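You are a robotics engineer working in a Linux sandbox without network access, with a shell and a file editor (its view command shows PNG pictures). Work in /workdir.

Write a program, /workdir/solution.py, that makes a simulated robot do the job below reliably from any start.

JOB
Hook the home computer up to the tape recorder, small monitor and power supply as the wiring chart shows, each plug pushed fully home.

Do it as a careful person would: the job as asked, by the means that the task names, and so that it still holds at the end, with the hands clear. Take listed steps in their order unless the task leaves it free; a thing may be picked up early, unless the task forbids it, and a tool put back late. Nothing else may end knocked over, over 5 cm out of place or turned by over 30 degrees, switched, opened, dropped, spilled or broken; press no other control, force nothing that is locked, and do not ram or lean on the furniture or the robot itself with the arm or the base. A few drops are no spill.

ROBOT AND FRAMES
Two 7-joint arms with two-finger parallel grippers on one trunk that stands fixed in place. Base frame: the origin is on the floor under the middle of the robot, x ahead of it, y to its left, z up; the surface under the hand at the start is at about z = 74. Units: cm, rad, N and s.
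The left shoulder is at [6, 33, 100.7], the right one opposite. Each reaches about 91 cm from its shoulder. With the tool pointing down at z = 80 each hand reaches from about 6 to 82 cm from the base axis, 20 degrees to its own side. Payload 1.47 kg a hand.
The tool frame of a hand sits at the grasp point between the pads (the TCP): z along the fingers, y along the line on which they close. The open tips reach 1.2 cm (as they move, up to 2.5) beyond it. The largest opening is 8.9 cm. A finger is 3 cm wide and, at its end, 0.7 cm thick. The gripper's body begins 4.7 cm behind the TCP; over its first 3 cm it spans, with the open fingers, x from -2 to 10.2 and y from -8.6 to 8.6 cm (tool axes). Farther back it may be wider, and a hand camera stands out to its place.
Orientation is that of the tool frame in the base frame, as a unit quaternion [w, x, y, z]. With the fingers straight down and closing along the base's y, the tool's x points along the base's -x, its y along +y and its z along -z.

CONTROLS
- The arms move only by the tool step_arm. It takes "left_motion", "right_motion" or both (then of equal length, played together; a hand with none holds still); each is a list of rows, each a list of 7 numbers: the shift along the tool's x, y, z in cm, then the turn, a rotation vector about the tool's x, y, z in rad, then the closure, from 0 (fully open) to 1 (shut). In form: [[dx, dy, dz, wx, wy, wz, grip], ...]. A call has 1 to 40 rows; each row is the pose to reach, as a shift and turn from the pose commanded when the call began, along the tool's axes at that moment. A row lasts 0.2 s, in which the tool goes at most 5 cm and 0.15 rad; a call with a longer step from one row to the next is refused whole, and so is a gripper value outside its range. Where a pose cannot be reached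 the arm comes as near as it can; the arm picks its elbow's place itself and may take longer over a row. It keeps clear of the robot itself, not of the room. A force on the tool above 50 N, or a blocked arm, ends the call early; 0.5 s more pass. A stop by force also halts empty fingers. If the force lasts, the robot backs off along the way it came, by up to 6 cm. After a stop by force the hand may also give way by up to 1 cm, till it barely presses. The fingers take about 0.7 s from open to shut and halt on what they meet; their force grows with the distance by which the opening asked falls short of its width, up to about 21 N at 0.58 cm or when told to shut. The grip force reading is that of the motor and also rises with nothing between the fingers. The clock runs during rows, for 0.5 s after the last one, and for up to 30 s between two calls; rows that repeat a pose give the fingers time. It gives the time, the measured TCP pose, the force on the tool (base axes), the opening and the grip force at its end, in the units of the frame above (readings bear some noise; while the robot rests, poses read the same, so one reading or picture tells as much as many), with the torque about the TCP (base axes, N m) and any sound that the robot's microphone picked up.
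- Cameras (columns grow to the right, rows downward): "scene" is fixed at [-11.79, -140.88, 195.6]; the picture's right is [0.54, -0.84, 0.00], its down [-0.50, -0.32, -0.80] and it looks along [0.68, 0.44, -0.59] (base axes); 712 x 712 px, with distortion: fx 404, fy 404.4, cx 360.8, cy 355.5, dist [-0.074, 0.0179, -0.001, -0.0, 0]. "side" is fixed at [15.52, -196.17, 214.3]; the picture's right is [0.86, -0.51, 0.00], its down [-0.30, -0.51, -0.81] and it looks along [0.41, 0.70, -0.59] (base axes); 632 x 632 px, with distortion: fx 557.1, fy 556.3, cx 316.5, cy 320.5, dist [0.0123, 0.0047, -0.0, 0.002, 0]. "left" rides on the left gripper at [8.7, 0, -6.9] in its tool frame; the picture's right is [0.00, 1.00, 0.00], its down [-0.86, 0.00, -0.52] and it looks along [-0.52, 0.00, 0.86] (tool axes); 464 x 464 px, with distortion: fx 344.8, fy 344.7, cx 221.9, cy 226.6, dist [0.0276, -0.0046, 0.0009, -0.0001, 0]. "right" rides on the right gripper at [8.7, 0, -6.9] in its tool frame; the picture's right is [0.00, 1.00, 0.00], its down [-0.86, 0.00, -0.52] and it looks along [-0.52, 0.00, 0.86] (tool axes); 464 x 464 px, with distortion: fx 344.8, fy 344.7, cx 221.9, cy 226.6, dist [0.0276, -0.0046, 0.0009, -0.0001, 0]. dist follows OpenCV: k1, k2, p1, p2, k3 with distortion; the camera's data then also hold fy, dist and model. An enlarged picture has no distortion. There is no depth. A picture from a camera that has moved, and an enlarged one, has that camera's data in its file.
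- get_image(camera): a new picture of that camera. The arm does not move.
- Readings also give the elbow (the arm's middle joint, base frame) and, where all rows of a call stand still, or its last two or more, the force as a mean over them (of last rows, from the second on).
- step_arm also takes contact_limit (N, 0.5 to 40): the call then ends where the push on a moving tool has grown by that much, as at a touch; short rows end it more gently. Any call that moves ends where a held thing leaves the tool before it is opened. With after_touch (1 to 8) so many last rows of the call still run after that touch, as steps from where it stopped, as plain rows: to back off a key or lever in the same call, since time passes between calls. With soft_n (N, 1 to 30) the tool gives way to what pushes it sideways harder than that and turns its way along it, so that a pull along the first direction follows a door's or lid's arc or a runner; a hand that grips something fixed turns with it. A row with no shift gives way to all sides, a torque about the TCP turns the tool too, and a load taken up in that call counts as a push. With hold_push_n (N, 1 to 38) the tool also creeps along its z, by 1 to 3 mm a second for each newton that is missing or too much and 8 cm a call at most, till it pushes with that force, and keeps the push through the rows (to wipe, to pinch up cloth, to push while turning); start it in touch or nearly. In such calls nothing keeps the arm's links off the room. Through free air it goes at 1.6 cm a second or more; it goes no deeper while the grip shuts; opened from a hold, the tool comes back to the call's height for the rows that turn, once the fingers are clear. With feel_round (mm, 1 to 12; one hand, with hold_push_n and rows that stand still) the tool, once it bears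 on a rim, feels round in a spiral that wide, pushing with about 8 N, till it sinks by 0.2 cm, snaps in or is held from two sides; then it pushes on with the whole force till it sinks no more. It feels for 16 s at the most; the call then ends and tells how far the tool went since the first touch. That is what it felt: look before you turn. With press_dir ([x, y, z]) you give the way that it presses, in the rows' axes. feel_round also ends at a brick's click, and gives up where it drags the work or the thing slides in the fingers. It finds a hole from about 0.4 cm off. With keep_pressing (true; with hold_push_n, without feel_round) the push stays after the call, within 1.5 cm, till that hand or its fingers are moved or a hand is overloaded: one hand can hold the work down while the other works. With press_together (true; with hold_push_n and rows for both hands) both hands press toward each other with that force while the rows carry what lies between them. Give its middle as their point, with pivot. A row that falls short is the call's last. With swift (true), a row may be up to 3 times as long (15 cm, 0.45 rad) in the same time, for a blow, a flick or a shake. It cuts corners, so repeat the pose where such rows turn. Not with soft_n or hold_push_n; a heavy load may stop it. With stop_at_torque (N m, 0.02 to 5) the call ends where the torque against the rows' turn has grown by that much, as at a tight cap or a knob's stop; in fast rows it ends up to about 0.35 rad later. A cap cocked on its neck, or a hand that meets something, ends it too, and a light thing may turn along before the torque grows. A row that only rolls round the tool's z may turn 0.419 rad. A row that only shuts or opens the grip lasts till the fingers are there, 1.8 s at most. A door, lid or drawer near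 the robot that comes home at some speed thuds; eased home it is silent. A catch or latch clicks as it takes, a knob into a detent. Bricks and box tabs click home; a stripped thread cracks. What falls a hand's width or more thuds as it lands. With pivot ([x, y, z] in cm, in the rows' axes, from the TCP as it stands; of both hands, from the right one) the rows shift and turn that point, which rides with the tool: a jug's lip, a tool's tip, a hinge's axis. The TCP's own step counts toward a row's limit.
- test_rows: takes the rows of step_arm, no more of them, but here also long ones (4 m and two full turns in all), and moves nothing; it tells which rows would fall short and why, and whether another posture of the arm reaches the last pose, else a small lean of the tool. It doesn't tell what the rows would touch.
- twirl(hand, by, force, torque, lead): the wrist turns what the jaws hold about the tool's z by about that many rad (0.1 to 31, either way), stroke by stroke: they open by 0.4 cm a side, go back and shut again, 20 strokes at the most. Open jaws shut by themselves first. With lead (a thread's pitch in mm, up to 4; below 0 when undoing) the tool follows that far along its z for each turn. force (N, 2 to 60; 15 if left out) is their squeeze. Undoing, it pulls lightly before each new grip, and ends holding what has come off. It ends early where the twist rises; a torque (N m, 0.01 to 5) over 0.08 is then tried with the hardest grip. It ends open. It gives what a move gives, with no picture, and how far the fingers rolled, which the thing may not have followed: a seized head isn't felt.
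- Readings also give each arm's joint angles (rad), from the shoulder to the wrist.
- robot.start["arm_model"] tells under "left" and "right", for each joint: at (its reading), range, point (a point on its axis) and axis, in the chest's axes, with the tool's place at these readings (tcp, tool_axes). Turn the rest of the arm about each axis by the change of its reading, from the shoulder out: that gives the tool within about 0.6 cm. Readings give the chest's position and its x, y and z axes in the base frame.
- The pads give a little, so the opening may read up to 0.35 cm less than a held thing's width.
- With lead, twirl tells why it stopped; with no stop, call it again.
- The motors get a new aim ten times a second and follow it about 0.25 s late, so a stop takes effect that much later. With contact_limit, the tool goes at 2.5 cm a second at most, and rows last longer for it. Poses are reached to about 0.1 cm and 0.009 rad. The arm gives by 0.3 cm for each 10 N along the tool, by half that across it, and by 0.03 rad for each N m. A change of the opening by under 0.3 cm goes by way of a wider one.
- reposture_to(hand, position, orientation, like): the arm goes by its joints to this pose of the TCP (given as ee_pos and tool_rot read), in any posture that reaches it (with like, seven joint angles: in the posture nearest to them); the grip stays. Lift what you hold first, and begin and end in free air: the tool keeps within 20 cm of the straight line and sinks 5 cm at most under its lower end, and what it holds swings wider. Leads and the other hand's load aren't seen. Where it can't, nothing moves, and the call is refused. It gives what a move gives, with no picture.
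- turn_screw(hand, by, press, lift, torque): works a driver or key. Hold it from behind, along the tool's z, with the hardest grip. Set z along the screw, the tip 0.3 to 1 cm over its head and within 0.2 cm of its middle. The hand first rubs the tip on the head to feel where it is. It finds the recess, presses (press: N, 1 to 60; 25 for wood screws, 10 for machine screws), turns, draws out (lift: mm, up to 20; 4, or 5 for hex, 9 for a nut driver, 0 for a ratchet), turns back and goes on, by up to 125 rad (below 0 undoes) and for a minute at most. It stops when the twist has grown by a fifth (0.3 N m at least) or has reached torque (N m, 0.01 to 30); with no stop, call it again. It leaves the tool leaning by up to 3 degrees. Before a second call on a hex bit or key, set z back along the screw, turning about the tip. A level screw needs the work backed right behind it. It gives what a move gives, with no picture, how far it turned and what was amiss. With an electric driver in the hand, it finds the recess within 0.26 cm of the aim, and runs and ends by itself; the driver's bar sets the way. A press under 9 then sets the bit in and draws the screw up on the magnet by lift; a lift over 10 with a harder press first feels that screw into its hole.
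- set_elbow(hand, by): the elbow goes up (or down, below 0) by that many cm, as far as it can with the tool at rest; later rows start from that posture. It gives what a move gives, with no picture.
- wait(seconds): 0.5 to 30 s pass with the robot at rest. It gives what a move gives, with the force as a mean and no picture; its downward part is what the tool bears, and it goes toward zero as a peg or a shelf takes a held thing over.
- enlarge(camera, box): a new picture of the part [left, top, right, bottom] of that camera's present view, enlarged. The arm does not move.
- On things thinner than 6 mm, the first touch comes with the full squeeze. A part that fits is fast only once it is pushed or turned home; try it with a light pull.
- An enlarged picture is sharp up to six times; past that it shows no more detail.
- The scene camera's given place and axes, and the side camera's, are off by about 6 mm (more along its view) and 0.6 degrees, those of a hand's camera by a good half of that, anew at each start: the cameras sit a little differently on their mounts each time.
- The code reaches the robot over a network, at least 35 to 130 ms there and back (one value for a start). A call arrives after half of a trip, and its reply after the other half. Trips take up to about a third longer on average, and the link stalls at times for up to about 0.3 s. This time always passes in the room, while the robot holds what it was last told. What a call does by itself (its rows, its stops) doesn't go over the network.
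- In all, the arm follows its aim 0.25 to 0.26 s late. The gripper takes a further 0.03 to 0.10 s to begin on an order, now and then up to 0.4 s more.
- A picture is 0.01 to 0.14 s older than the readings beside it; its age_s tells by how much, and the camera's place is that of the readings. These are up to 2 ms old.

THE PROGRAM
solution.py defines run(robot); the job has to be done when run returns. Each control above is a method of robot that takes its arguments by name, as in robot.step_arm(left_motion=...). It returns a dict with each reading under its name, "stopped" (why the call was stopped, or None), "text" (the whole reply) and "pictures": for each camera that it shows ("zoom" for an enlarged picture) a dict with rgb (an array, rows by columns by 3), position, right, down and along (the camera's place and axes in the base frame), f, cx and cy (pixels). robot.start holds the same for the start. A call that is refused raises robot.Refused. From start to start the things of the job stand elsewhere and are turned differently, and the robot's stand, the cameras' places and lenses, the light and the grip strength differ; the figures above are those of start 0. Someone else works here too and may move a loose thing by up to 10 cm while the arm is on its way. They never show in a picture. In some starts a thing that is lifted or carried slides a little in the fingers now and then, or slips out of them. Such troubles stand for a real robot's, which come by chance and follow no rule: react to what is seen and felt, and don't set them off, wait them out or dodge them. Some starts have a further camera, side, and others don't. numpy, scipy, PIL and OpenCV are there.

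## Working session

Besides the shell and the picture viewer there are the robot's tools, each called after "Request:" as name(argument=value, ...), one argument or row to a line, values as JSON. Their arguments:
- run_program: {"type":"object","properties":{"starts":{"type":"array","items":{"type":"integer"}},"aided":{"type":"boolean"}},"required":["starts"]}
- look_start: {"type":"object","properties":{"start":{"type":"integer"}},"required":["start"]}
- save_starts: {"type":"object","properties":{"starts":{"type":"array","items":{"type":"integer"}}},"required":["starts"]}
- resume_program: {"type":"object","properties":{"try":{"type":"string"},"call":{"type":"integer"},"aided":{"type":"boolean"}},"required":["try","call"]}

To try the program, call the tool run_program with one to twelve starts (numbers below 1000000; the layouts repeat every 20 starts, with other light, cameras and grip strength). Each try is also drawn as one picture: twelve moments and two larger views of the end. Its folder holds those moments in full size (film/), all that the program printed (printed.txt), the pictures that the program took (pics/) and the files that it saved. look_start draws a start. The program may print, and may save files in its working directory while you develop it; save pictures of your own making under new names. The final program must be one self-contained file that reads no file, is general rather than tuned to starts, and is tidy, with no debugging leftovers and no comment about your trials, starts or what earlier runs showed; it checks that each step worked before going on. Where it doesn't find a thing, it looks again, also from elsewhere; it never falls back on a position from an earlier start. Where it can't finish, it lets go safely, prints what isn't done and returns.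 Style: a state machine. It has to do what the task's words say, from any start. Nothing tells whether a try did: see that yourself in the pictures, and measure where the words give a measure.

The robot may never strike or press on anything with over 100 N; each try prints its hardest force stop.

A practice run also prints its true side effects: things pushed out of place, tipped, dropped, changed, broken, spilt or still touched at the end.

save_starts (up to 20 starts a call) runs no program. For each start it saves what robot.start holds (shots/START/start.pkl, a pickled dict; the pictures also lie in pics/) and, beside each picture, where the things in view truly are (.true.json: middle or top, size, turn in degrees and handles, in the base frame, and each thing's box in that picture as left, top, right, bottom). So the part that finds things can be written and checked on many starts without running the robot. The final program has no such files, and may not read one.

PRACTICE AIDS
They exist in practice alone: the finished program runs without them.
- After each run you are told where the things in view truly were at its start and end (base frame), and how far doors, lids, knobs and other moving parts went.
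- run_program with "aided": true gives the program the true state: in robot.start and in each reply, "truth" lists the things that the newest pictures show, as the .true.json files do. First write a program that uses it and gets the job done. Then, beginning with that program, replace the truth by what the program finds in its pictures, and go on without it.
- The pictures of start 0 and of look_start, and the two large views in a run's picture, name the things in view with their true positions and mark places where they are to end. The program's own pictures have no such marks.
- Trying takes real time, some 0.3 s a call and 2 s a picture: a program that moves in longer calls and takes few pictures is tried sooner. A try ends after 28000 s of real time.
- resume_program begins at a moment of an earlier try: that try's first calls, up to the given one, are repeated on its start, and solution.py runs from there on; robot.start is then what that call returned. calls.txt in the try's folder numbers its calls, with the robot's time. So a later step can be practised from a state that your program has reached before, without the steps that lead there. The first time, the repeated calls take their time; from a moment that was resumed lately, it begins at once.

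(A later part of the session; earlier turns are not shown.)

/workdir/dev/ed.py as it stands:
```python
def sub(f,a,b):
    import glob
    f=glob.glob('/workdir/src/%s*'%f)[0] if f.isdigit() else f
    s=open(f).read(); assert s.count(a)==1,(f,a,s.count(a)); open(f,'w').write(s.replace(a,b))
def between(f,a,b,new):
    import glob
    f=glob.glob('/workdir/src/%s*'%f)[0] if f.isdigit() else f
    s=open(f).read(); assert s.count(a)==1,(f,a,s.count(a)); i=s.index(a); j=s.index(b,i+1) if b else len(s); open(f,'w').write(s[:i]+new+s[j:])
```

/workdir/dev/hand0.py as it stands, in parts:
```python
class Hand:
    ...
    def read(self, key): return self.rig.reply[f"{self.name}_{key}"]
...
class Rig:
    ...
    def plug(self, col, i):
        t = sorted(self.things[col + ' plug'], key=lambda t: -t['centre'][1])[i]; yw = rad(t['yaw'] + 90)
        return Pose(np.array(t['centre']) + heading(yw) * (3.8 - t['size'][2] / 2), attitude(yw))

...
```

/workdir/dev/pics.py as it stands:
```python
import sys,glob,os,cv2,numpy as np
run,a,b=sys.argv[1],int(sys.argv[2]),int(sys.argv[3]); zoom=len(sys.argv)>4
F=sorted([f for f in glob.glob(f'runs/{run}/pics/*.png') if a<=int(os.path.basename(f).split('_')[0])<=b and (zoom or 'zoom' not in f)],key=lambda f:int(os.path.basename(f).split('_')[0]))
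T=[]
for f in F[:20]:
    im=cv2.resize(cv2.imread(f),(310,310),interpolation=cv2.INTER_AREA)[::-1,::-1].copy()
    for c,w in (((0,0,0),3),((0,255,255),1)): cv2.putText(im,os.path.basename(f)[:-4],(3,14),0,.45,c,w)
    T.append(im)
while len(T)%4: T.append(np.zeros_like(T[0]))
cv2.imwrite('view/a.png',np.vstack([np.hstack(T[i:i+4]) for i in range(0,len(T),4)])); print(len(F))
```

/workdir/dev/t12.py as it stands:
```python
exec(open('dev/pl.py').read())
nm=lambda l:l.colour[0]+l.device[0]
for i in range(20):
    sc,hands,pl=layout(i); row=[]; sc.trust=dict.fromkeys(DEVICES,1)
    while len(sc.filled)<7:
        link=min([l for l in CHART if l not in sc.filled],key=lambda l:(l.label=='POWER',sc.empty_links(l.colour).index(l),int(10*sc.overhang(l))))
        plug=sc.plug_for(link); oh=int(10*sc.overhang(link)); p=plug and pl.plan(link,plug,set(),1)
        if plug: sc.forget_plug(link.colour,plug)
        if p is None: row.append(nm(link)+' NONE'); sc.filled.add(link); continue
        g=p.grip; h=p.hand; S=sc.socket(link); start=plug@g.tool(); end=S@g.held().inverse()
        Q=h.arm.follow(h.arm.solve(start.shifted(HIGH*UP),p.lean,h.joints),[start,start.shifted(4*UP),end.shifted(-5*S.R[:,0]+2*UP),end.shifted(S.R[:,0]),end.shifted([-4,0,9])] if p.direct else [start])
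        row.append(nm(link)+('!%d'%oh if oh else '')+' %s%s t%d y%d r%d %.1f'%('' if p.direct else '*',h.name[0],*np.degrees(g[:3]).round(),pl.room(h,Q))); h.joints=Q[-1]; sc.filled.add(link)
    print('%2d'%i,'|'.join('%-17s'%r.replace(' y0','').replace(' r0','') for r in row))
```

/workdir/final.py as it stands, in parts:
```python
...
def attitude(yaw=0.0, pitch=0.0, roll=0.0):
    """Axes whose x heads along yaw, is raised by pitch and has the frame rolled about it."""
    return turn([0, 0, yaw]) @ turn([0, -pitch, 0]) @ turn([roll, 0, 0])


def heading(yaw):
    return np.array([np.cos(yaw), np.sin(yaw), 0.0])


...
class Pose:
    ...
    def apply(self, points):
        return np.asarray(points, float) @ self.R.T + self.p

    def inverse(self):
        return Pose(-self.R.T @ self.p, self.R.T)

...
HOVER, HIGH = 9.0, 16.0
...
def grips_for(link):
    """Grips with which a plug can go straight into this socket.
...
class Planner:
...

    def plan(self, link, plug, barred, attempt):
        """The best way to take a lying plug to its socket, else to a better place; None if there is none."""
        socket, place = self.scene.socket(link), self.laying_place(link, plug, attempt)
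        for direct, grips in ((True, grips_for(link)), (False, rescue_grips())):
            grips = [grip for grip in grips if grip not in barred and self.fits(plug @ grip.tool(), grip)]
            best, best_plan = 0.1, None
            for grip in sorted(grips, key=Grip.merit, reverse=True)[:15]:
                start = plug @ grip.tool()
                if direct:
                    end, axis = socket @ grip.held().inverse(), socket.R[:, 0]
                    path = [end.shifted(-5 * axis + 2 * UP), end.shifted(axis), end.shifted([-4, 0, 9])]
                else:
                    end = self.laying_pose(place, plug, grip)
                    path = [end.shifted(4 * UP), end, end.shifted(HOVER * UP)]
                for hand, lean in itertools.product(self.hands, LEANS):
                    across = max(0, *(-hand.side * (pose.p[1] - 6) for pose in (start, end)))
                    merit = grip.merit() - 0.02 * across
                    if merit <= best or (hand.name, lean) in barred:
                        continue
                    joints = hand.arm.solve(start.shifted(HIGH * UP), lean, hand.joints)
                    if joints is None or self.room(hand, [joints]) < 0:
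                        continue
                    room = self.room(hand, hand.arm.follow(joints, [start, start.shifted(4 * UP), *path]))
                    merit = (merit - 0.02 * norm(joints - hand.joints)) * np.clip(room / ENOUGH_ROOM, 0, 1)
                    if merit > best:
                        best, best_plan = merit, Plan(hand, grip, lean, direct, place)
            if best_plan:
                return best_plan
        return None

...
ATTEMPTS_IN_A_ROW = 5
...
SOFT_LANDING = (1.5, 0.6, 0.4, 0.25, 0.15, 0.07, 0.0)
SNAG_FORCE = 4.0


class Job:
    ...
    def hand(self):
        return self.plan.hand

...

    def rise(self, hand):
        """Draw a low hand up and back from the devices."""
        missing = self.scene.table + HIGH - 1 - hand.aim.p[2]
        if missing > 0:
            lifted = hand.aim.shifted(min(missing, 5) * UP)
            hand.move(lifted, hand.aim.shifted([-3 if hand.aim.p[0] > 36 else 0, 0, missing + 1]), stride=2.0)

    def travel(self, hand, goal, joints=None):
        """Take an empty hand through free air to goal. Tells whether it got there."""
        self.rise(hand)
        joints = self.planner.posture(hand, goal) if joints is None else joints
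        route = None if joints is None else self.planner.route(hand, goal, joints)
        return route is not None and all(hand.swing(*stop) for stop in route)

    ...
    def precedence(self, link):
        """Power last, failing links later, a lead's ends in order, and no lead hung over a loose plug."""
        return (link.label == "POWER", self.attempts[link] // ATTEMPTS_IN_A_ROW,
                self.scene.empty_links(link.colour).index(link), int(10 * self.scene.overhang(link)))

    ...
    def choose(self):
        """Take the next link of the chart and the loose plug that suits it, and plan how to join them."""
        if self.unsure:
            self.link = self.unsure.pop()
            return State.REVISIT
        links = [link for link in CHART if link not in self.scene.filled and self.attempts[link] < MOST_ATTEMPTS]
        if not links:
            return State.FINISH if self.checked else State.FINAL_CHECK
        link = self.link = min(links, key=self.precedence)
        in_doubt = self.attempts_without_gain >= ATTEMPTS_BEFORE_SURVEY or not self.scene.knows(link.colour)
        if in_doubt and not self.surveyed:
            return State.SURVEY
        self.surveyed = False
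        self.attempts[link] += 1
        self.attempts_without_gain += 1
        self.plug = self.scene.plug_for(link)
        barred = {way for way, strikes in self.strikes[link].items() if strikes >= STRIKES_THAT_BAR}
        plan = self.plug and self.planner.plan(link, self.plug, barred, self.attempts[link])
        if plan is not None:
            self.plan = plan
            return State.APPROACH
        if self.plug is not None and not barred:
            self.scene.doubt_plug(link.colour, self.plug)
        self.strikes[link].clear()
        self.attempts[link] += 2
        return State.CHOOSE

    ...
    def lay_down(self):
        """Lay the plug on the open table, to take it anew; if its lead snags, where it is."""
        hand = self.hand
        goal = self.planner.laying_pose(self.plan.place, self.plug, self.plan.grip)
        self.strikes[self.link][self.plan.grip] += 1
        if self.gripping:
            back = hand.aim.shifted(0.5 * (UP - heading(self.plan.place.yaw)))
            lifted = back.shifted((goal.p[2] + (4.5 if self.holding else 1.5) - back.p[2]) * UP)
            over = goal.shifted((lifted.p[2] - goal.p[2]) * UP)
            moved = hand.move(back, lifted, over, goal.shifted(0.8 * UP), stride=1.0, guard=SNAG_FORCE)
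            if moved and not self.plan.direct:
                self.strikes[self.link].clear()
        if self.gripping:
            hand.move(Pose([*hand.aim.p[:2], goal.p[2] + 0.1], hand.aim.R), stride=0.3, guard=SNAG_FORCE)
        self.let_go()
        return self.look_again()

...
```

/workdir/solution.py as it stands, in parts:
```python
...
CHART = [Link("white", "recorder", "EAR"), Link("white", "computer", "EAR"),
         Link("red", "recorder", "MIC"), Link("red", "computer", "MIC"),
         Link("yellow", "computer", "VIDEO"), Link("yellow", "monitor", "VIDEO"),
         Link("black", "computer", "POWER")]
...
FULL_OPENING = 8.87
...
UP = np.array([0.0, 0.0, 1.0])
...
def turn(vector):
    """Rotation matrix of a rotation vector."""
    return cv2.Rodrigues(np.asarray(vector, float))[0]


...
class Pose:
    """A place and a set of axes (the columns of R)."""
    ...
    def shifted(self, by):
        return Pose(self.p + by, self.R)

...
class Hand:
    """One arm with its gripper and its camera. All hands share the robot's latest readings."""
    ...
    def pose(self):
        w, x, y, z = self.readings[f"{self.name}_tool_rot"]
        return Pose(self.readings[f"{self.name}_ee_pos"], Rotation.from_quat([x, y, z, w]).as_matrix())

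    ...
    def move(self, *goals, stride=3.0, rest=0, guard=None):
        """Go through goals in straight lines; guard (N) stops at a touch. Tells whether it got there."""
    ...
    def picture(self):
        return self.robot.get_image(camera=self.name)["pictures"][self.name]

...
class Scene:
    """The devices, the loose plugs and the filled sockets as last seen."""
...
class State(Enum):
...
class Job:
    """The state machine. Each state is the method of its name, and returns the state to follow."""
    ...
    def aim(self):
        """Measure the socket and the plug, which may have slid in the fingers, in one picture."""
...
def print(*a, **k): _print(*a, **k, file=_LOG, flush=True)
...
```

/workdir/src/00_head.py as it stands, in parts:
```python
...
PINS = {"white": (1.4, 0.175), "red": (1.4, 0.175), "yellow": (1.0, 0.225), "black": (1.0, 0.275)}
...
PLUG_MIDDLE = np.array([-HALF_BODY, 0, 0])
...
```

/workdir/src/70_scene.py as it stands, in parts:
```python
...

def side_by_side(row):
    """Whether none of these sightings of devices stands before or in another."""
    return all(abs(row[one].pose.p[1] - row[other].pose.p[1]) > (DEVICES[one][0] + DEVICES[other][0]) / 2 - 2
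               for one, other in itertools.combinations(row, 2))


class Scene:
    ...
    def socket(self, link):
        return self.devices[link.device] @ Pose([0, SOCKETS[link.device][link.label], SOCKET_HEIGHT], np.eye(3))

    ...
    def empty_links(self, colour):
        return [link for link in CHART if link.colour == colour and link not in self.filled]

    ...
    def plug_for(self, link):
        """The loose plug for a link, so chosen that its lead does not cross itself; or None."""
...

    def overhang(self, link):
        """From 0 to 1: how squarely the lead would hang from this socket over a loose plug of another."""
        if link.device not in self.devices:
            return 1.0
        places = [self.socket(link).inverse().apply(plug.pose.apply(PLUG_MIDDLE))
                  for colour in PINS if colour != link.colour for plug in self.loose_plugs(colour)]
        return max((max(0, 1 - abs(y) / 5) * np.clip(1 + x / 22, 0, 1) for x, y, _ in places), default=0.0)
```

View /workdir/view/a.png

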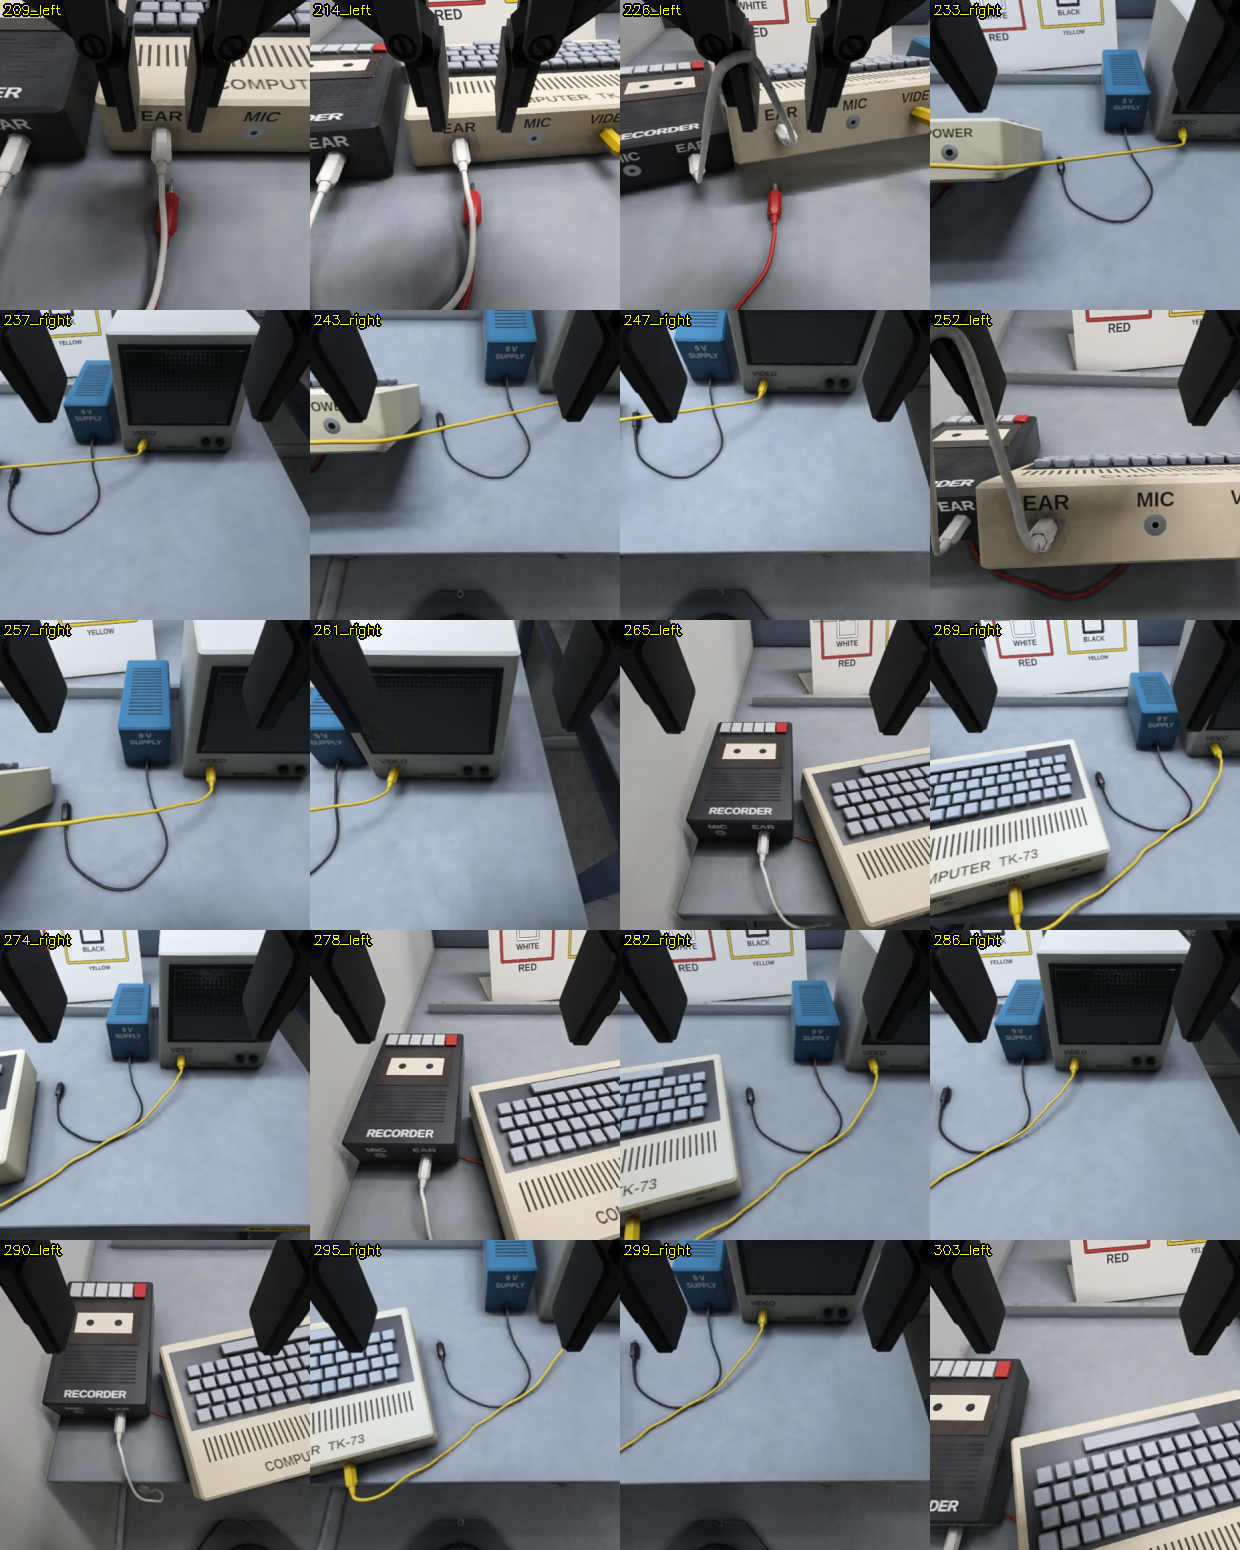

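```bash
cd /workdir; head -3 runs/017_start304/calls.txt; wc -l runs/017_start304/calls.txt; awk 'NR<=200 && $4!="step_arm"{printf "%s:%s ",$1,substr($4,1,4)}' runs/017_start304/calls.txt; echo; ls runs/017_start304/pics | grep png | sed 's/.png//' | sort -n | awk -F_ '$1<=240' | tr '\n' ' '; cat runs/017_start304/printed.txt
```

```text
1 4.0 s reposture_to
2 4.1 s get_image
3 4.4 s enlarge
1108 runs/017_start304/calls.txt
1:repo 2:get_ 3:enla 4:enla 5:repo 6:get_ 7:enla 8:enla 9:repo 10:get_ 11:enla 12:enla 14:repo 18:repo 20:repo 22:get_ 24:enla 28:enla 30:get_ 32:enla 49:get_ 50:enla 52:repo 54:get_ 55:enla 56:enla 57:repo 59:get_ 60:enla 61:enla 62:repo 63:get_ 64:enla 65:enla 66:repo 67:get_ 68:enla 69:enla 70:repo 71:get_ 72:enla 73:enla 74:repo 75:get_ 76:enla 77:enla 78:repo 79:get_ 80:enla 81:enla 82:repo 84:repo 85:repo 86:repo 87:repo 88:repo 90:repo 92:get_ 94:enla 97:enla 99:get_ 101:enla 117:get_ 118:enla 120:repo 122:get_ 124:repo 126:get_ 128:enla 131:enla 133:get_ 135:enla 148:get_ 149:enla 151:repo 152:repo 154:get_ 156:enla 159:enla 161:get_ 163:enla 177:get_ 178:enla 180:repo 182:get_ 184:enla 187:enla 193:get_ 194:repo 195:repo 196:repo 197:repo 199:get_ 200:enla 
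000_left 000_right 000_scene 000_side 002_left 003_zoom 004_zoom 007_right 008_zoom 009_zoom 012_right 013_zoom 014_zoom 028_left 031_zoom 036_zoom 039_left 041_zoom 062_left 063_zoom 068_left 069_zoom 070_zoom 074_right 075_zoom 076_zoom 079_right 080_zoom 081_zoom 083_left 084_zoom 086_zoom 088_right 089_zoom 090_zoom 093_right 094_zoom 095_zoom 097_left 098_zoom 099_zoom 113_right 115_zoom 119_zoom 121_right 124_zoom 142_right 143_zoom 147_right 152_right 154_zoom 158_zoom 160_right 162_zoom 177_right 178_zoom 183_left 186_zoom 189_zoom 191_left 194_zoom 209_left 210_zoom 214_left 216_zoom 220_zoom 226_left 233_right 234_zoom 235_zoom 237_right 238_zoom 239_zoom The white plug is in the recorder's EAR socket.
The yellow plug is in the computer's VIDEO socket.
The yellow plug is in the monitor's VIDEO socket.
The white plug is in the computer's EAR socket.
The white plug is in the computer's EAR socket.
The yellow plug is in the computer's VIDEO socket.
The white plug is in the recorder's EAR socket.
Not done: the red plug into the recorder's MIC socket.
Not done: the red plug into the computer's MIC socket.
Not done: the black plug into the computer's POWER socket.
```

```bash
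cd /workdir; tail -42 runs/018_start304/log.txt | grep -v "^   plugs" | cut -c1-170
```

```text
   v060   refit 0.9s [59.03 21.09 77.  ] -2.3 (err [-0.07  0.03  0.  ] -0.3) m 0.41 shift [0.05 0.08 0.  ] pitch -0.0 roll 2
   seated [-0.15  0.08  0.  ]
The white plug is in the computer's EAR socket.
   TRUE gap [array([-0.02,  0.01,  0.  ])] home True
CHOOSE white/computer/EAR call 181 t 342 rt 743
   plan 0.3s ('left', array([  3., -12.,   0.]), (2.7666666666666666, 0.35), -55, True)
APPROACH red/computer/MIC call 181 t 342 rt 743
   #182 step l 5 p [53.42 21.2  90.05] F [-0.8 -0.5 -0.2] w 2.48/0  
   #183 step l 4 p [53.4  21.19 90.06] F [-0.5  0.1  0.5] w 2.79/0  
   #184 repo l [-1.6 -0.9  1.5  2.   0.9  1.3  2.4] p [53.12 21.02 92.61] F [-1.   0.4 -0.2] w 2.79/0  
   #185 step l 4 p [53.18 21.16 85.54] F [ 0.2  0.5 -0.3] w 2.79/0  
   v061   track ['[58.86 10.71 74.  ] -2.1 (err [0.1  0.16 0.  ] -0.1)']
GRASP red/computer/MIC call 186 t 350 rt 752
   #187 step l 4 p [53.2  21.16 79.06] F [-0.1  0.5  1. ] w 2.79/0  
   v062   refit 0.3s [54.93 20.56 74.6 ] -9.3 (err [-0.06  0.04  0.  ] -0.3) m 0.31 shift [-0.09 -0.09  0.  ] pitch 0.0 roll 0
   #189 step l 10 p [52.97 21.02 76.65] F [ 0.7 -0.2 -0.2] w 2.79/0  
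   #190 step l 4 p [53.01 21.04 76.61] F [0.4 0.3 0.4] w 1.44/24  
   v063   refit 1.7s [54.92 20.33 74.6 ] -20.4 (err [-0.02  0.06 -0.1 ] 0.6) m 0.37 shift [0.05 0.04 0.  ] pitch -2.0 roll -3
   held [54.89 20.35 74.63] -20.4 (err [-0.06  0.06 -0.07] 0.6)
CARRY red/computer/MIC call 191 t 359 rt 775
   #192 step l 13 p [52.93 21.09 78.83] F [ 0.3  0.8 -2.4] w 1.44/24 stopped in row 3 (left hand): the force on the tool changed by as much as was asked 
LAY_DOWN red/computer/MIC call 192 t 362 rt 789
   #193 step l 14 p [52.74 21.07 78.98] F [-1.9  0.5 -1.4] w 1.44/24 stopped in row 2 (left hand): the force on the tool changed by as much as was asked 
   #194 step l 8 p [52.74 21.07 78.19] F [-3.   0.9  0.3] w 1.44/24 stopped in row 6 (left hand): the force on the tool changed by as much as was asked 
   #195 step l 4 p [52.73 21.08 78.2 ] F [-0.4 -0.5 -0.2] w 2.81/0  
   #196 step l 7 p [49.89 21.11 89.91] F [0.3 0.7 0.8] w 2.81/0  
   v064   track ['[58.86 10.71 74.  ] -2.1 (err [0.1  0.16 0.  ] -0.1)']
CHOOSE red/computer/MIC call 197 t 369 rt 811
DEV ABORT
FINISH red/computer/MIC call 197 t 369 rt 811
Not done: the red plug into the recorder's MIC socket.
Not done: the red plug into the computer's MIC socket.
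Not done: the black plug into the computer's POWER socket.
END calls 197 rt 811
```

```bash
cd /workdir; python3 - <<'E'
import cv2,numpy as np
T=[cv2.resize(cv2.imread('runs/017_start304/pics/'+f+'.png'),(464,464),interpolation=cv2.INTER_AREA)[::-1,::-1] for f in ('220_zoom','226_left','252_left')]
cv2.imwrite('view/a.png',(255*(np.hstack(T)/255)**.6).astype(np.uint8))
E
```

```text
(no output)
```

View /workdir/view/a.png

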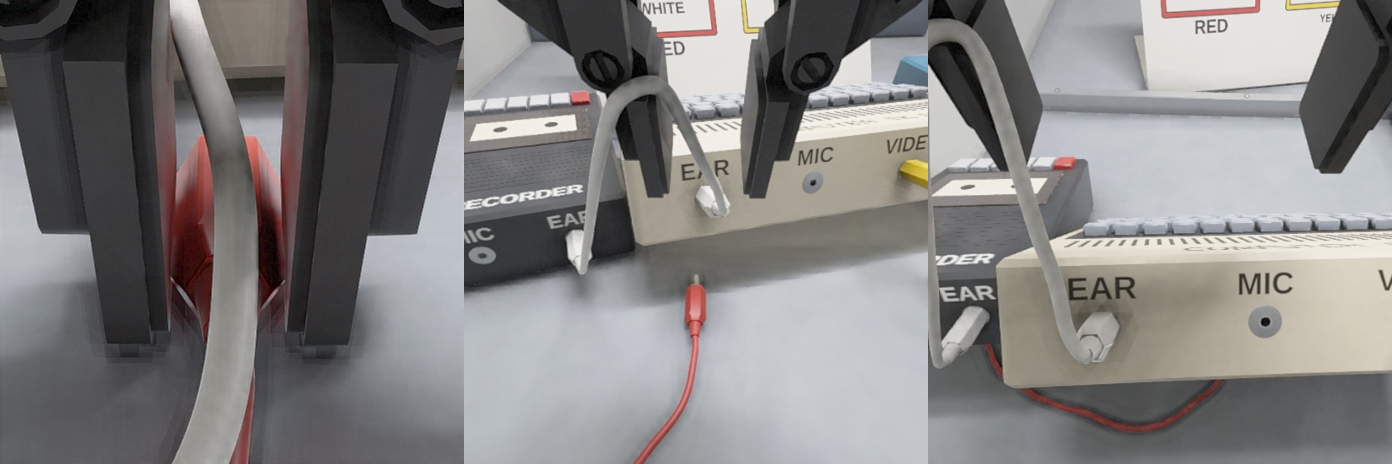

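```bash
cd /workdir; cat src/10*; cat mk.sh; ./mk.sh final; cat >> solution.py <<'E'

def run(robot):
    np.set_printoptions(precision=1, suppress=True)
    R = dict(robot.start)
    if "left" not in R.get("pictures", {}) or "arm_model" not in R:
        import pickle
        print(sorted(R))
    R["pictures"] = robot.get_image(camera="left")["pictures"]
    h = Hand(robot, "left", R); h.closure = 1 - 2.77 / FULL_OPENING
    def say(s, ok): print(s, ok, h.pose.p, h.force, (R["stopped"] or "")[:20]); h.picture()
    say("start", True)
    top = h.aim.shifted([-3, 0, 11.5]); low = h.aim
    say("rise", h.move(h.aim.shifted(5 * UP), top, stride=2.0, guard=4))
    say("rise2", h.move(top, stride=2.0, guard=4))
    t = Pose(h.aim.p + [1, 0, -2], turn(np.array([0, -0.6, 0])) @ h.aim.R)
    say("tilt", h.move(t, guard=6))
    say("rise3", h.move(Pose(top.p, t.R), stride=2.0, guard=4))
E
```

```text
# --------------------------------------------------------------------------- geometry

UP = np.array([0.0, 0.0, 1.0])
FINGERS_DOWN = np.diag([-1.0, 1.0, -1.0])


def turn(vector):
    """Rotation matrix of a rotation vector."""
    return cv2.Rodrigues(np.asarray(vector, float))[0]


def turn_vector(matrix):
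    return Rotation.from_matrix(matrix).as_rotvec()


def attitude(yaw=0.0, pitch=0.0, roll=0.0):
    """Axes whose x heads along yaw, is raised by pitch and has the frame rolled about it."""
    return turn([0, 0, yaw]) @ turn([0, -pitch, 0]) @ turn([roll, 0, 0])


def heading(yaw):
    return np.array([np.cos(yaw), np.sin(yaw), 0.0])


def wrap(angle):
    return (angle + np.pi) % (2 * np.pi) - np.pi


class Pose:
    """A place and a set of axes (the columns of R)."""

    def __init__(self, p, R):
        self.p, self.R = np.array(p, float), np.array(R, float)

    def __matmul__(self, other):
        return Pose(self.apply(other.p), self.R @ other.R)

    def apply(self, points):
        return np.asarray(points, float) @ self.R.T + self.p

    def inverse(self):
        return Pose(-self.R.T @ self.p, self.R.T)

    def shifted(self, by):
        return Pose(self.p + by, self.R)

    def line_to(self, goal, stride, swing=0.12):
        """Evenly spaced poses up to goal, at most stride (cm) and swing (rad) apart."""
        spin = turn_vector(self.R.T @ goal.R)
        n = int(max(1, np.ceil(norm(goal.p - self.p) / stride), np.ceil(norm(spin) / swing)))
        return [Pose(self.p + (goal.p - self.p) * k / n, self.R @ turn(spin * k / n))
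                for k in range(1, n + 1)]

    @property
    def yaw(self):
        return np.arctan2(self.R[1, 0], self.R[0, 0])

    @property
    def pitch(self):
        return np.arcsin(np.clip(self.R[2, 0], -1, 1))


def tool_pose(p, tilt, yaw=0.0, roll=0.0):
    """Fingers down, their tips swung forward by tilt, the camera on the near side."""
    return Pose(p, attitude(yaw, 0.0, roll) @ attitude(pitch=tilt) @ FINGERS_DOWN)


#!/bin/bash
cd /workdir
python3 - "$@" <<'PY'
import glob,sys
s='\n\n\n'.join(open(f).read().strip('\n') for f in sorted(glob.glob('src/*.py')))+'\n'
open('final.py','w').write(s)
if 'final' not in sys.argv: s+=open('dev/footer.py').read()
open('solution.py','w').write(s)
compile(s,'solution.py','exec'); print(len(s.split('\n')),'lines')
PY
1611 lines
```

Request:
resume_program(
  try="017_start304",
  call=191,
)

```text
start 304: the program ran to its end; ended at 340 s after 10 calls; force stops 1, the hardest at 50 N; side effects: none; picture: runs/019_start304/film.png
truly, at the start (base frame, cm): white lead middle [38.1, 18.8, 74.3]; white plug middle [46.4, 24.5, 74.6], turned -92.0 degrees; white plug middle [46.0, 12.5, 74.6], turned -92.0 degrees; red lead middle [45.4, 33.3, 74.3]; red plug middle [55.9, 44.1, 74.6], turned -95.0 degrees; red plug middle [53.8, 20.7, 74.6], turned -95.0 degrees; yellow lead middle [39.9, -0.9, 74.3]; yellow plug middle [54.1, 12.6, 74.6], turned -108.0 degrees; yellow plug middle [44.8, -16.9, 74.6], turned -108.0 degrees; black lead middle [47.4, -8.0, 74.4]; black plug middle [51.4, 0.5, 74.6], turned -90.0 degrees; tape recorder middle [69.3, 34.5, 77.3], turned -90.0 degrees; home computer middle [69.0, 10.2, 77.5], turned -92.0 degrees; power supply middle [70.5, -11.5, 78.5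], turned -90.0 degrees; small monitor middle [68.6, -28.2, 84.5], turned -91.0 degrees
truly, at the end (base frame, cm): white lead middle [46.1, 25.8, 75.1]; white plug middle [57.2, 31.5, 77.0], turned -89.0 degrees; white plug middle [46.3, 13.0, 74.6], turned -153.0 degrees; red lead middle [44.7, 20.8, 74.4]; red plug middle [53.2, 37.4, 74.6], turned -54.0 degrees; red plug middle [52.0, 7.6, 74.6], turned -89.0 degrees; yellow lead middle [46.9, -8.3, 75.1]; yellow plug middle [57.2, 7.2, 77.0], turned -94.0 degrees; yellow plug middle [57.0, -21.8, 76.9], turned -91.0 degrees; black lead middle [48.5, -9.4, 74.4]; black plug middle [53.0, 0.8, 74.6], turned -74.0 degrees; home computer middle [69.0, 10.2, 77.5], turned -92.0 degrees; power supply middle [70.5, -11.5, 78.5], turned -90.0 degrees; tape recorder middle [69.3, 34.5, 77.3], turned -90.0 degrees; blue wiping cloth middle [47.3, -62.2, 85.1]; small monitor middle [68.6, -28.2, 84.5], turned -91.0 degrees
['arm_model', 'chest axes', 'chest position', 'clock', "left joints allow a turn about the tool's z of", 'left_ee_pos', 'left_elbow', 'left_ft_force', 'left_ft_torque', 'left_grip_width', 'left_gripper_force', 'left_joint angles', 'left_mean force', 'left_tool_rot', 'pictures', 'right_ee_pos', 'right_elbow', 'right_ft_force', 'right_ft_torque', 'right_grip_width', 'right_gripper_force', 'right_joint angles', 'right_mean force', 'right_tool_rot', 'stopped', 'stops so far', 'text']
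start True [50.5  7.7 77. ] [-0.1  0.5  1.1] 
rise True [47.3  7.4 88.4] [-0.3 -0.7  0.2] 
rise2 True [47.3  7.4 88.4] [ 0.1 -0.2 -0.4] 
tilt True [48.4  7.5 86.5] [ 0.  -0.1  0.7] 
rise3 True [47.4  7.6 88.3] [-0.7 -0.6 -0.4]
```

```bash
cd /workdir; ls runs/019_start304 runs/019_start304/pics | head -40 | tr '\n' ' '; echo; wc -l runs/019_start304/calls.txt; tail -12 runs/019_start304/calls.txt; sed -n '80,92p;186,193p' runs/017_start304/calls.txt; ls -la runs/017_start304 | head -12; python3 dev/pics.py 017_start304 60 213
```

```text
runs/019_start304: calls.txt film film.png pics printed.txt solution.py  runs/019_start304/pics: 228_left.json 228_left.png 229_left.json 229_left.png 231_left.json 231_left.png 233_left.json 233_left.png 235_left.json 235_left.png 237_left.json 237_left.png 
201 runs/019_start304/calls.txt
190 328.1 s step_arm
191 329.7 s step_arm
192 329.9 s get_image
193 330.1 s get_image
194 335.5 s step_arm
195 335.6 s get_image
196 336.4 s step_arm
197 336.4 s get_image
198 338.0 s step_arm
199 338.1 s get_image
200 339.6 s step_arm
201 339.6 s get_image
80 130.8 s enlarge
81 130.9 s enlarge
82 136.3 s reposture_to
83 138.1 s step_arm
84 140.0 s reposture_to
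85 142.8 s reposture_to
86 145.4 s reposture_to
87 149.0 s reposture_to
88 150.5 s reposture_to
89 152.5 s step_arm
90 156.6 s reposture_to
91 158.0 s step_arm
92 158.1 s get_image
186 312.8 s step_arm
187 312.8 s enlarge
188 317.0 s step_arm
189 319.8 s step_arm
190 323.4 s step_arm
191 325.0 s step_arm
192 327.2 s step_arm
193 327.2 s get_image
total 1272
drwxr-xr-x  4 agent agent    4096 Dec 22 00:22 .
drwxr-xr-x 80 agent agent    4096 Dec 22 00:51 ..
-rw-r--r--  1 agent agent   24463 Jan  1  1970 calls.txt
drwxr-xr-x  2 agent agent    4096 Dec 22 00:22 film
-rw-r--r--  1 agent agent 1119486 Jan  1  1970 film.png
drwxr-xr-x  2 agent agent   53248 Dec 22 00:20 pics
-rw-r--r--  1 agent agent     513 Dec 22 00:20 printed.txt
-rw-r--r--  1 agent agent   79030 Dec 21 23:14 solution.py
18
```

View /workdir/view/a.png

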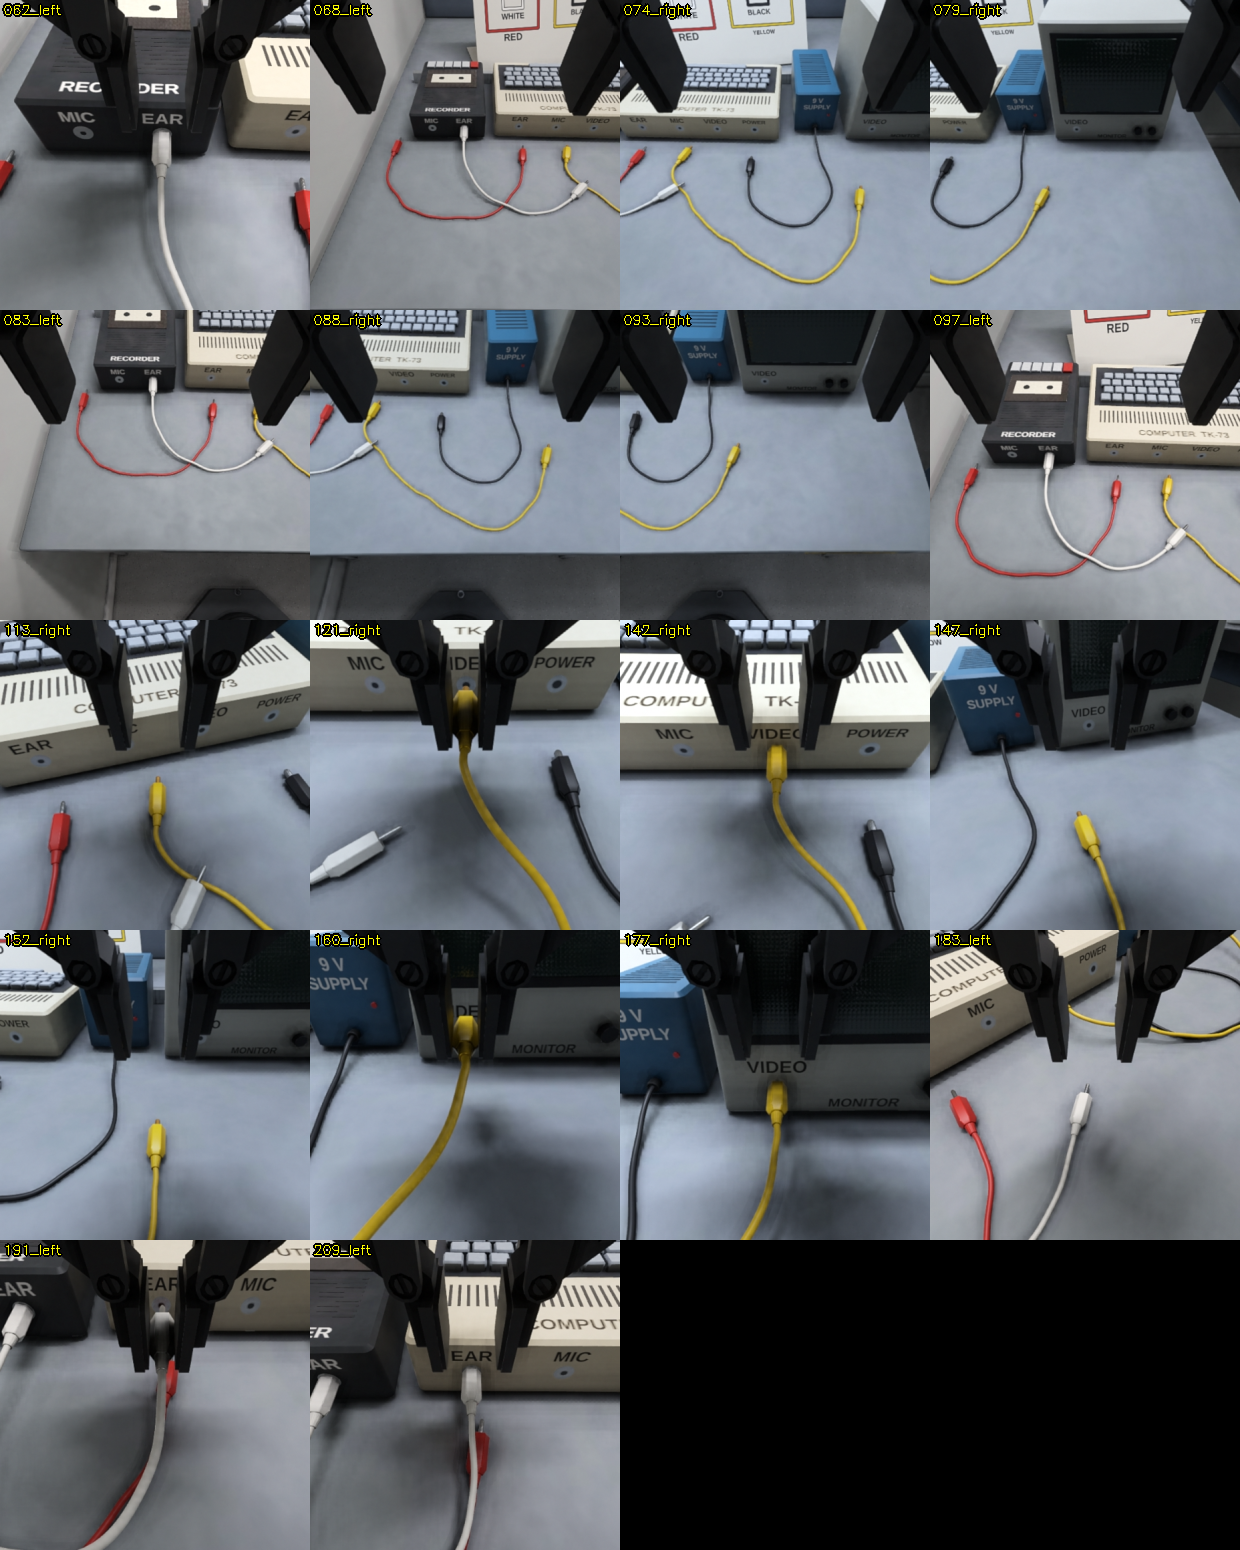

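```bash
cd /workdir; export OMP_NUM_THREADS=1 OPENBLAS_NUM_THREADS=1; python3 - <<'E'
exec(open('dev/ed.py').read())
between('70','    def overhang(self, link):',None,'''    def shade(self, link, plug):
        """From 0 to 1: how squarely a lead in this link's socket hangs over a lying plug."""
        x, y, _ = self.socket(link).inverse().apply(plug.apply(PLUG_MIDDLE))
        return max(0, 1 - abs(y) / 5) * np.clip(1 + x / 22, 0, 1)

    def overhang(self, link):
        """How squarely this link's lead would hang over a loose plug of another, and the link of that plug."""
        if link.device not in self.devices:
            return 1.0, None
        others = [(self.plug_for(other), other) for colour in PINS if colour != link.colour
                  for other in self.empty_links(colour)]
        return max(((self.shade(link, plug), other) for plug, other in others if plug), default=(0.0, None))

    def under_lead(self, plug):
        return any(self.shade(link, plug) > DEEP_SHADE for link in self.filled)
''')
sub('70','def side_by_side(row):','''DEEP_SHADE = 0.35


def side_by_side(row):''')
sub('80','''    def plan(self, link, plug, barred, attempt):''','''    def plan(self, link, plug, barred, attempt, only_move):''')
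sub('80','((True, grips_for(link)), (False','((True, [] if only_move else grips_for(link)), (False')
sub('90','int(10 * self.scene.overhang(link)))','int(10 * self.scene.overhang(link)[0]))')
sub('90','''        link = self.link = min(links, key=self.precedence)
''','''        link = min(links, key=self.precedence)
        shade, beneath = self.scene.overhang(link)
        in_the_way = beneath in links and shade > DEEP_SHADE and self.attempts[beneath] < ATTEMPTS_IN_A_ROW
        link = self.link = beneath if in_the_way else link
''')
sub('90','''        plan = self.plug and self.planner.plan(link, self.plug, barred, self.attempts[link])
''','''        plan = self.plug and self.planner.plan(link, self.plug, barred, self.attempts[link],
                                               only_move=in_the_way or self.scene.under_lead(self.plug))
''')
sub('90','''        """Take the next link of the chart and the loose plug that suits it, and plan how to join them."""
''','''        """Take the next link of the chart and the loose plug that suits it, and plan how to join them.

        A plug over which a lead hangs, or is about to hang, is first moved before its own socket.
        """
''')
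between('90','''        if self.gripping:
            back = hand.aim''','''            if moved and not''','''        if self.gripping:
            lift = 0.6 if self.scene.under_lead(self.plug) else 4.5 if self.holding else 1.5
            back = hand.aim.shifted(0.5 * (UP - heading(self.plan.place.yaw)))
            lifted = back.shifted((goal.p[2] + lift - back.p[2]) * UP)
            moved = hand.move(back, lifted, goal.shifted(lift * UP), goal.shifted(0.6 * UP),
                              stride=1.0, guard=SNAG_FORCE)
''')
between('90','    def rise(self, hand):','    def travel(','''    def rise(self, hand):
        """Draw a low hand up and back from the devices; if a lead has caught on a finger, tip it off."""
        start, missing = hand.aim, self.scene.table + HIGH - 1 - hand.aim.p[2]
        if missing <= 0:
            return
        lifted = start.shifted(min(missing, 5) * UP)
        top = start.shifted([-3 if start.p[0] > 36 else 0, 0, missing + 1])
        for tilt, roll in SHEDDING_TURNS:
            turned = attitude(0, radians(tilt), radians(roll)) @ start.R
            if hand.move(lifted, Pose(lifted.p, turned), Pose(top.p, turned), top, stride=2.0, guard=SNAG_FORCE):
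                return

''')
sub('90','SNAG_FORCE = 4.0\n','SNAG_FORCE = 4.0\nSHEDDING_TURNS = [(0, 0), (0, 0), (35, 0), (25, 20), (25, -20)]\n')
E
sed -i 's/int(10\*sc.overhang(l))/int(10*sc.overhang(l)[0])/; s/int(10\*sc.overhang(link))/int(10*sc.overhang(link)[0])/; s/set(),1)/set(),1,False)/' dev/t12.py; sed -n 63,100p dev/footer.py | cut -c1-220; cat dev/fake.py
```

```text
_wrap(Scene, 'track_devices', lambda r, dt, s, *a: print('   track', [_fmt(p, _tdev(n)) for n, p in s.devices.items() if n == _D['job'].link.device]))
_wrap(Scene, 'note_wall', lambda r, dt, s, *a: print('   wall', np.round(s.walls_seen,1)))
_wrap(Scene, 'note_plugs', lambda r, dt, s, v, cols, **k: [s.plugs[c] and print('   plugs %.1fs' % dt, c, '; '.join(_fmt(p.pose, _tplugs(c)) + ' q%.2f' % p.quality for p in s.plugs[c])) for c in sorted(cols)])
_wrap(Planner, 'plan', lambda r, dt, *a: print('   plan %.1fs' % dt, r and (r.hand.name, np.degrees(r.grip[:3]).round(), r.grip[3:], round(np.degrees(r.lean)), r.direct)))
_wrap(Planner, 'route', lambda r, dt, s, h, g, j: (r is None or len(r) > 1) and print('   route', h.name, g.p, r and len(r)))
_D['quiet'] = False
_hp = held_plug
def held_plug(*a):
    _D['quiet'] = True; r = _hp(*a); _D['quiet'] = False; return r
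for _n in ('refit_plug', 'held_plug'): _wrap(None, _n, lambda r, dt, v, c, g, *a, **k: _D['quiet'] or print('   refit %.1fs' % dt, _fmt(r[0], _tplugs(c)), 'm %.2f' % r[1], 'shift', g.inverse().apply(r[0].p), 'pitch %.1f 
_wrap(Job, 'note_hold', lambda r, dt, j, p: r or print('   BADHOLD pitch %.1f gap %.2f' % (np.degrees(p.pitch), j.scene.gap((j.socket @ j.held.inverse()).apply(gripper_hull(1.4))))))
def _ring(r, dt, v, s, c):
    l = _D['job'].link; T = _tdev(l.device)
    print('   ring', r, r is not None and s.inverse().apply(r), 'true err', T and r is not None and T.inverse().apply(r) - [0, SOCKETS[l.device][l.label], 3])
_wrap(None, 'find_socket', _ring)
_wrap(None, 'seated_plug', lambda r, dt, v, s, c: print('   seated', r and s.inverse().apply(r.p)))
def _state(name):
    f = getattr(Job, name)
    def w(self):
        _D['job'] = self; _D['state'] = name
        print(name.upper(), self.link and '/'.join(self.link), 'call', _D['calls'], 't %.0f' % self.readings['clock'], 'rt %.0f' % (_tm.time() - _D['t0']))
        if name != 'finish' and (_D['calls'] > _LIMIT or sum(self.attempts.values()) - len(self.attempts) > _RETRIES): print('DEV ABORT'); return State.FINISH
        r = f(self)
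        if name in ('aim', 'grasp') and self.held is not None: print('   held', _fmt(self.hand.pose @ self.held, _tplugs(self.link.colour)))
        if name == 'verify' and _tdev(self.link.device):
            S = _tdev(self.link.device) @ Pose([0, SOCKETS[self.link.device][self.link.label], 3], np.eye(3))
            print('   TRUE gap', [S.inverse().apply(p.p) for p in _tplugs(self.link.colour) if norm(p.p - S.p) < 4], 'home', self.link in self.home)
        return r
    setattr(Job, name, w)
for _s in State:
    if _s is not State.DONE: _state(_s.name.lower())
_run = run
def run(robot):
    _D['t0'] = _tm.time()
    try: _run(_Spy(robot))
    except Exception: print(_tb.format_exc()); _print(_tb.format_exc()[-600:])
    j = _D['job']; _print('home', len(j.home & j.scene.filled), 'attempts', sum(j.attempts.values()), 'calls', _D['calls'])
    print('END calls', _D['calls'], 'rt %.0f' % (_tm.time() - _D['t0']))

_tt = Job.touch_table
def _fake(self):
    r = _tt(self); s = self.scene
    k = round(self.robot.start['left_ee_pos'][0] * 100) % 1000
    mode = _MODES.get(_os.path.basename(_os.getcwd())[-3:])
    print('FAKE', _os.getcwd(), mode)
    for name, by in (mode or {}).items():
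        if name in s.devices: s.shift(name, np.array([*by, 0.]))
        else:
            for c in s.plugs: s.plugs[c] = [Sighting(p.pose.shifted([*by, 0]), p.quality) for p in s.plugs[c]]
    return r
Job.touch_table = _fake
_MODES = {'183': {'monitor': (5, 3)}, '180': {'computer': (-3, 2), 'plugs': (4, -6)}}
```

```bash
cd /workdir; export OMP_NUM_THREADS=1 OPENBLAS_NUM_THREADS=1; python3 - <<'E'
exec(open('dev/ed.py').read())
sub('90','''            if hand.move(lifted, Pose(lifted.p, turned), Pose(top.p, turned), top, stride=2.0, guard=SNAG_FORCE):
                return
''','''            hand.move(lifted, Pose(lifted.p, turned), Pose(top.p, turned), top, stride=2.0, guard=SNAG_FORCE)
            if not self.readings["stopped"]:
                return
''')
E
cat > dev/fake2.py <<'E'

_mode = 'B' if _os.getcwd()[-3:] in ('318', '313') else 'A'
Job.precedence = lambda s, link: (link.label == "POWER", s.attempts[link] // 5, CHART.index(link))
_oh = Scene.overhang
def _over(s, link):
    r = _oh(s, link); print('   OVERHANG %.2f' % r[0], r[1] and '/'.join(r[1]))
    return r if _mode == 'B' else (0.0, None)
Scene.overhang = _over
_ch = Job.choose
Job.choose = lambda s: State.FINISH if sum(l in s.scene.filled for l in CHART[:5]) == 5 else _ch(s)
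E
sed -i 's/^_LIMIT, _RETRIES = .*/_LIMIT, _RETRIES = 420, 22/' dev/footer.py; sed -i 's/lambda r, dt, \*a: print(.   plan/lambda r, dt, *a, **k: print('"'"'   plan/' dev/footer.py; grep -n "'plan'" dev/footer.py | cut -c1-120; ./mk.sh; cat dev/fake2.py >> solution.py; rm -f runs/01[0-6]*/v*.pkl; df -h . | tail -1
```

```text
66:_wrap(Planner, 'plan', lambda r, dt, *a, **k: print('   plan %.1fs' % dt, r and (r.hand.name, np.degrees(r.grip[:3]).
1737 lines
/dev/vda        252G  3.7G   78G   5% /
```

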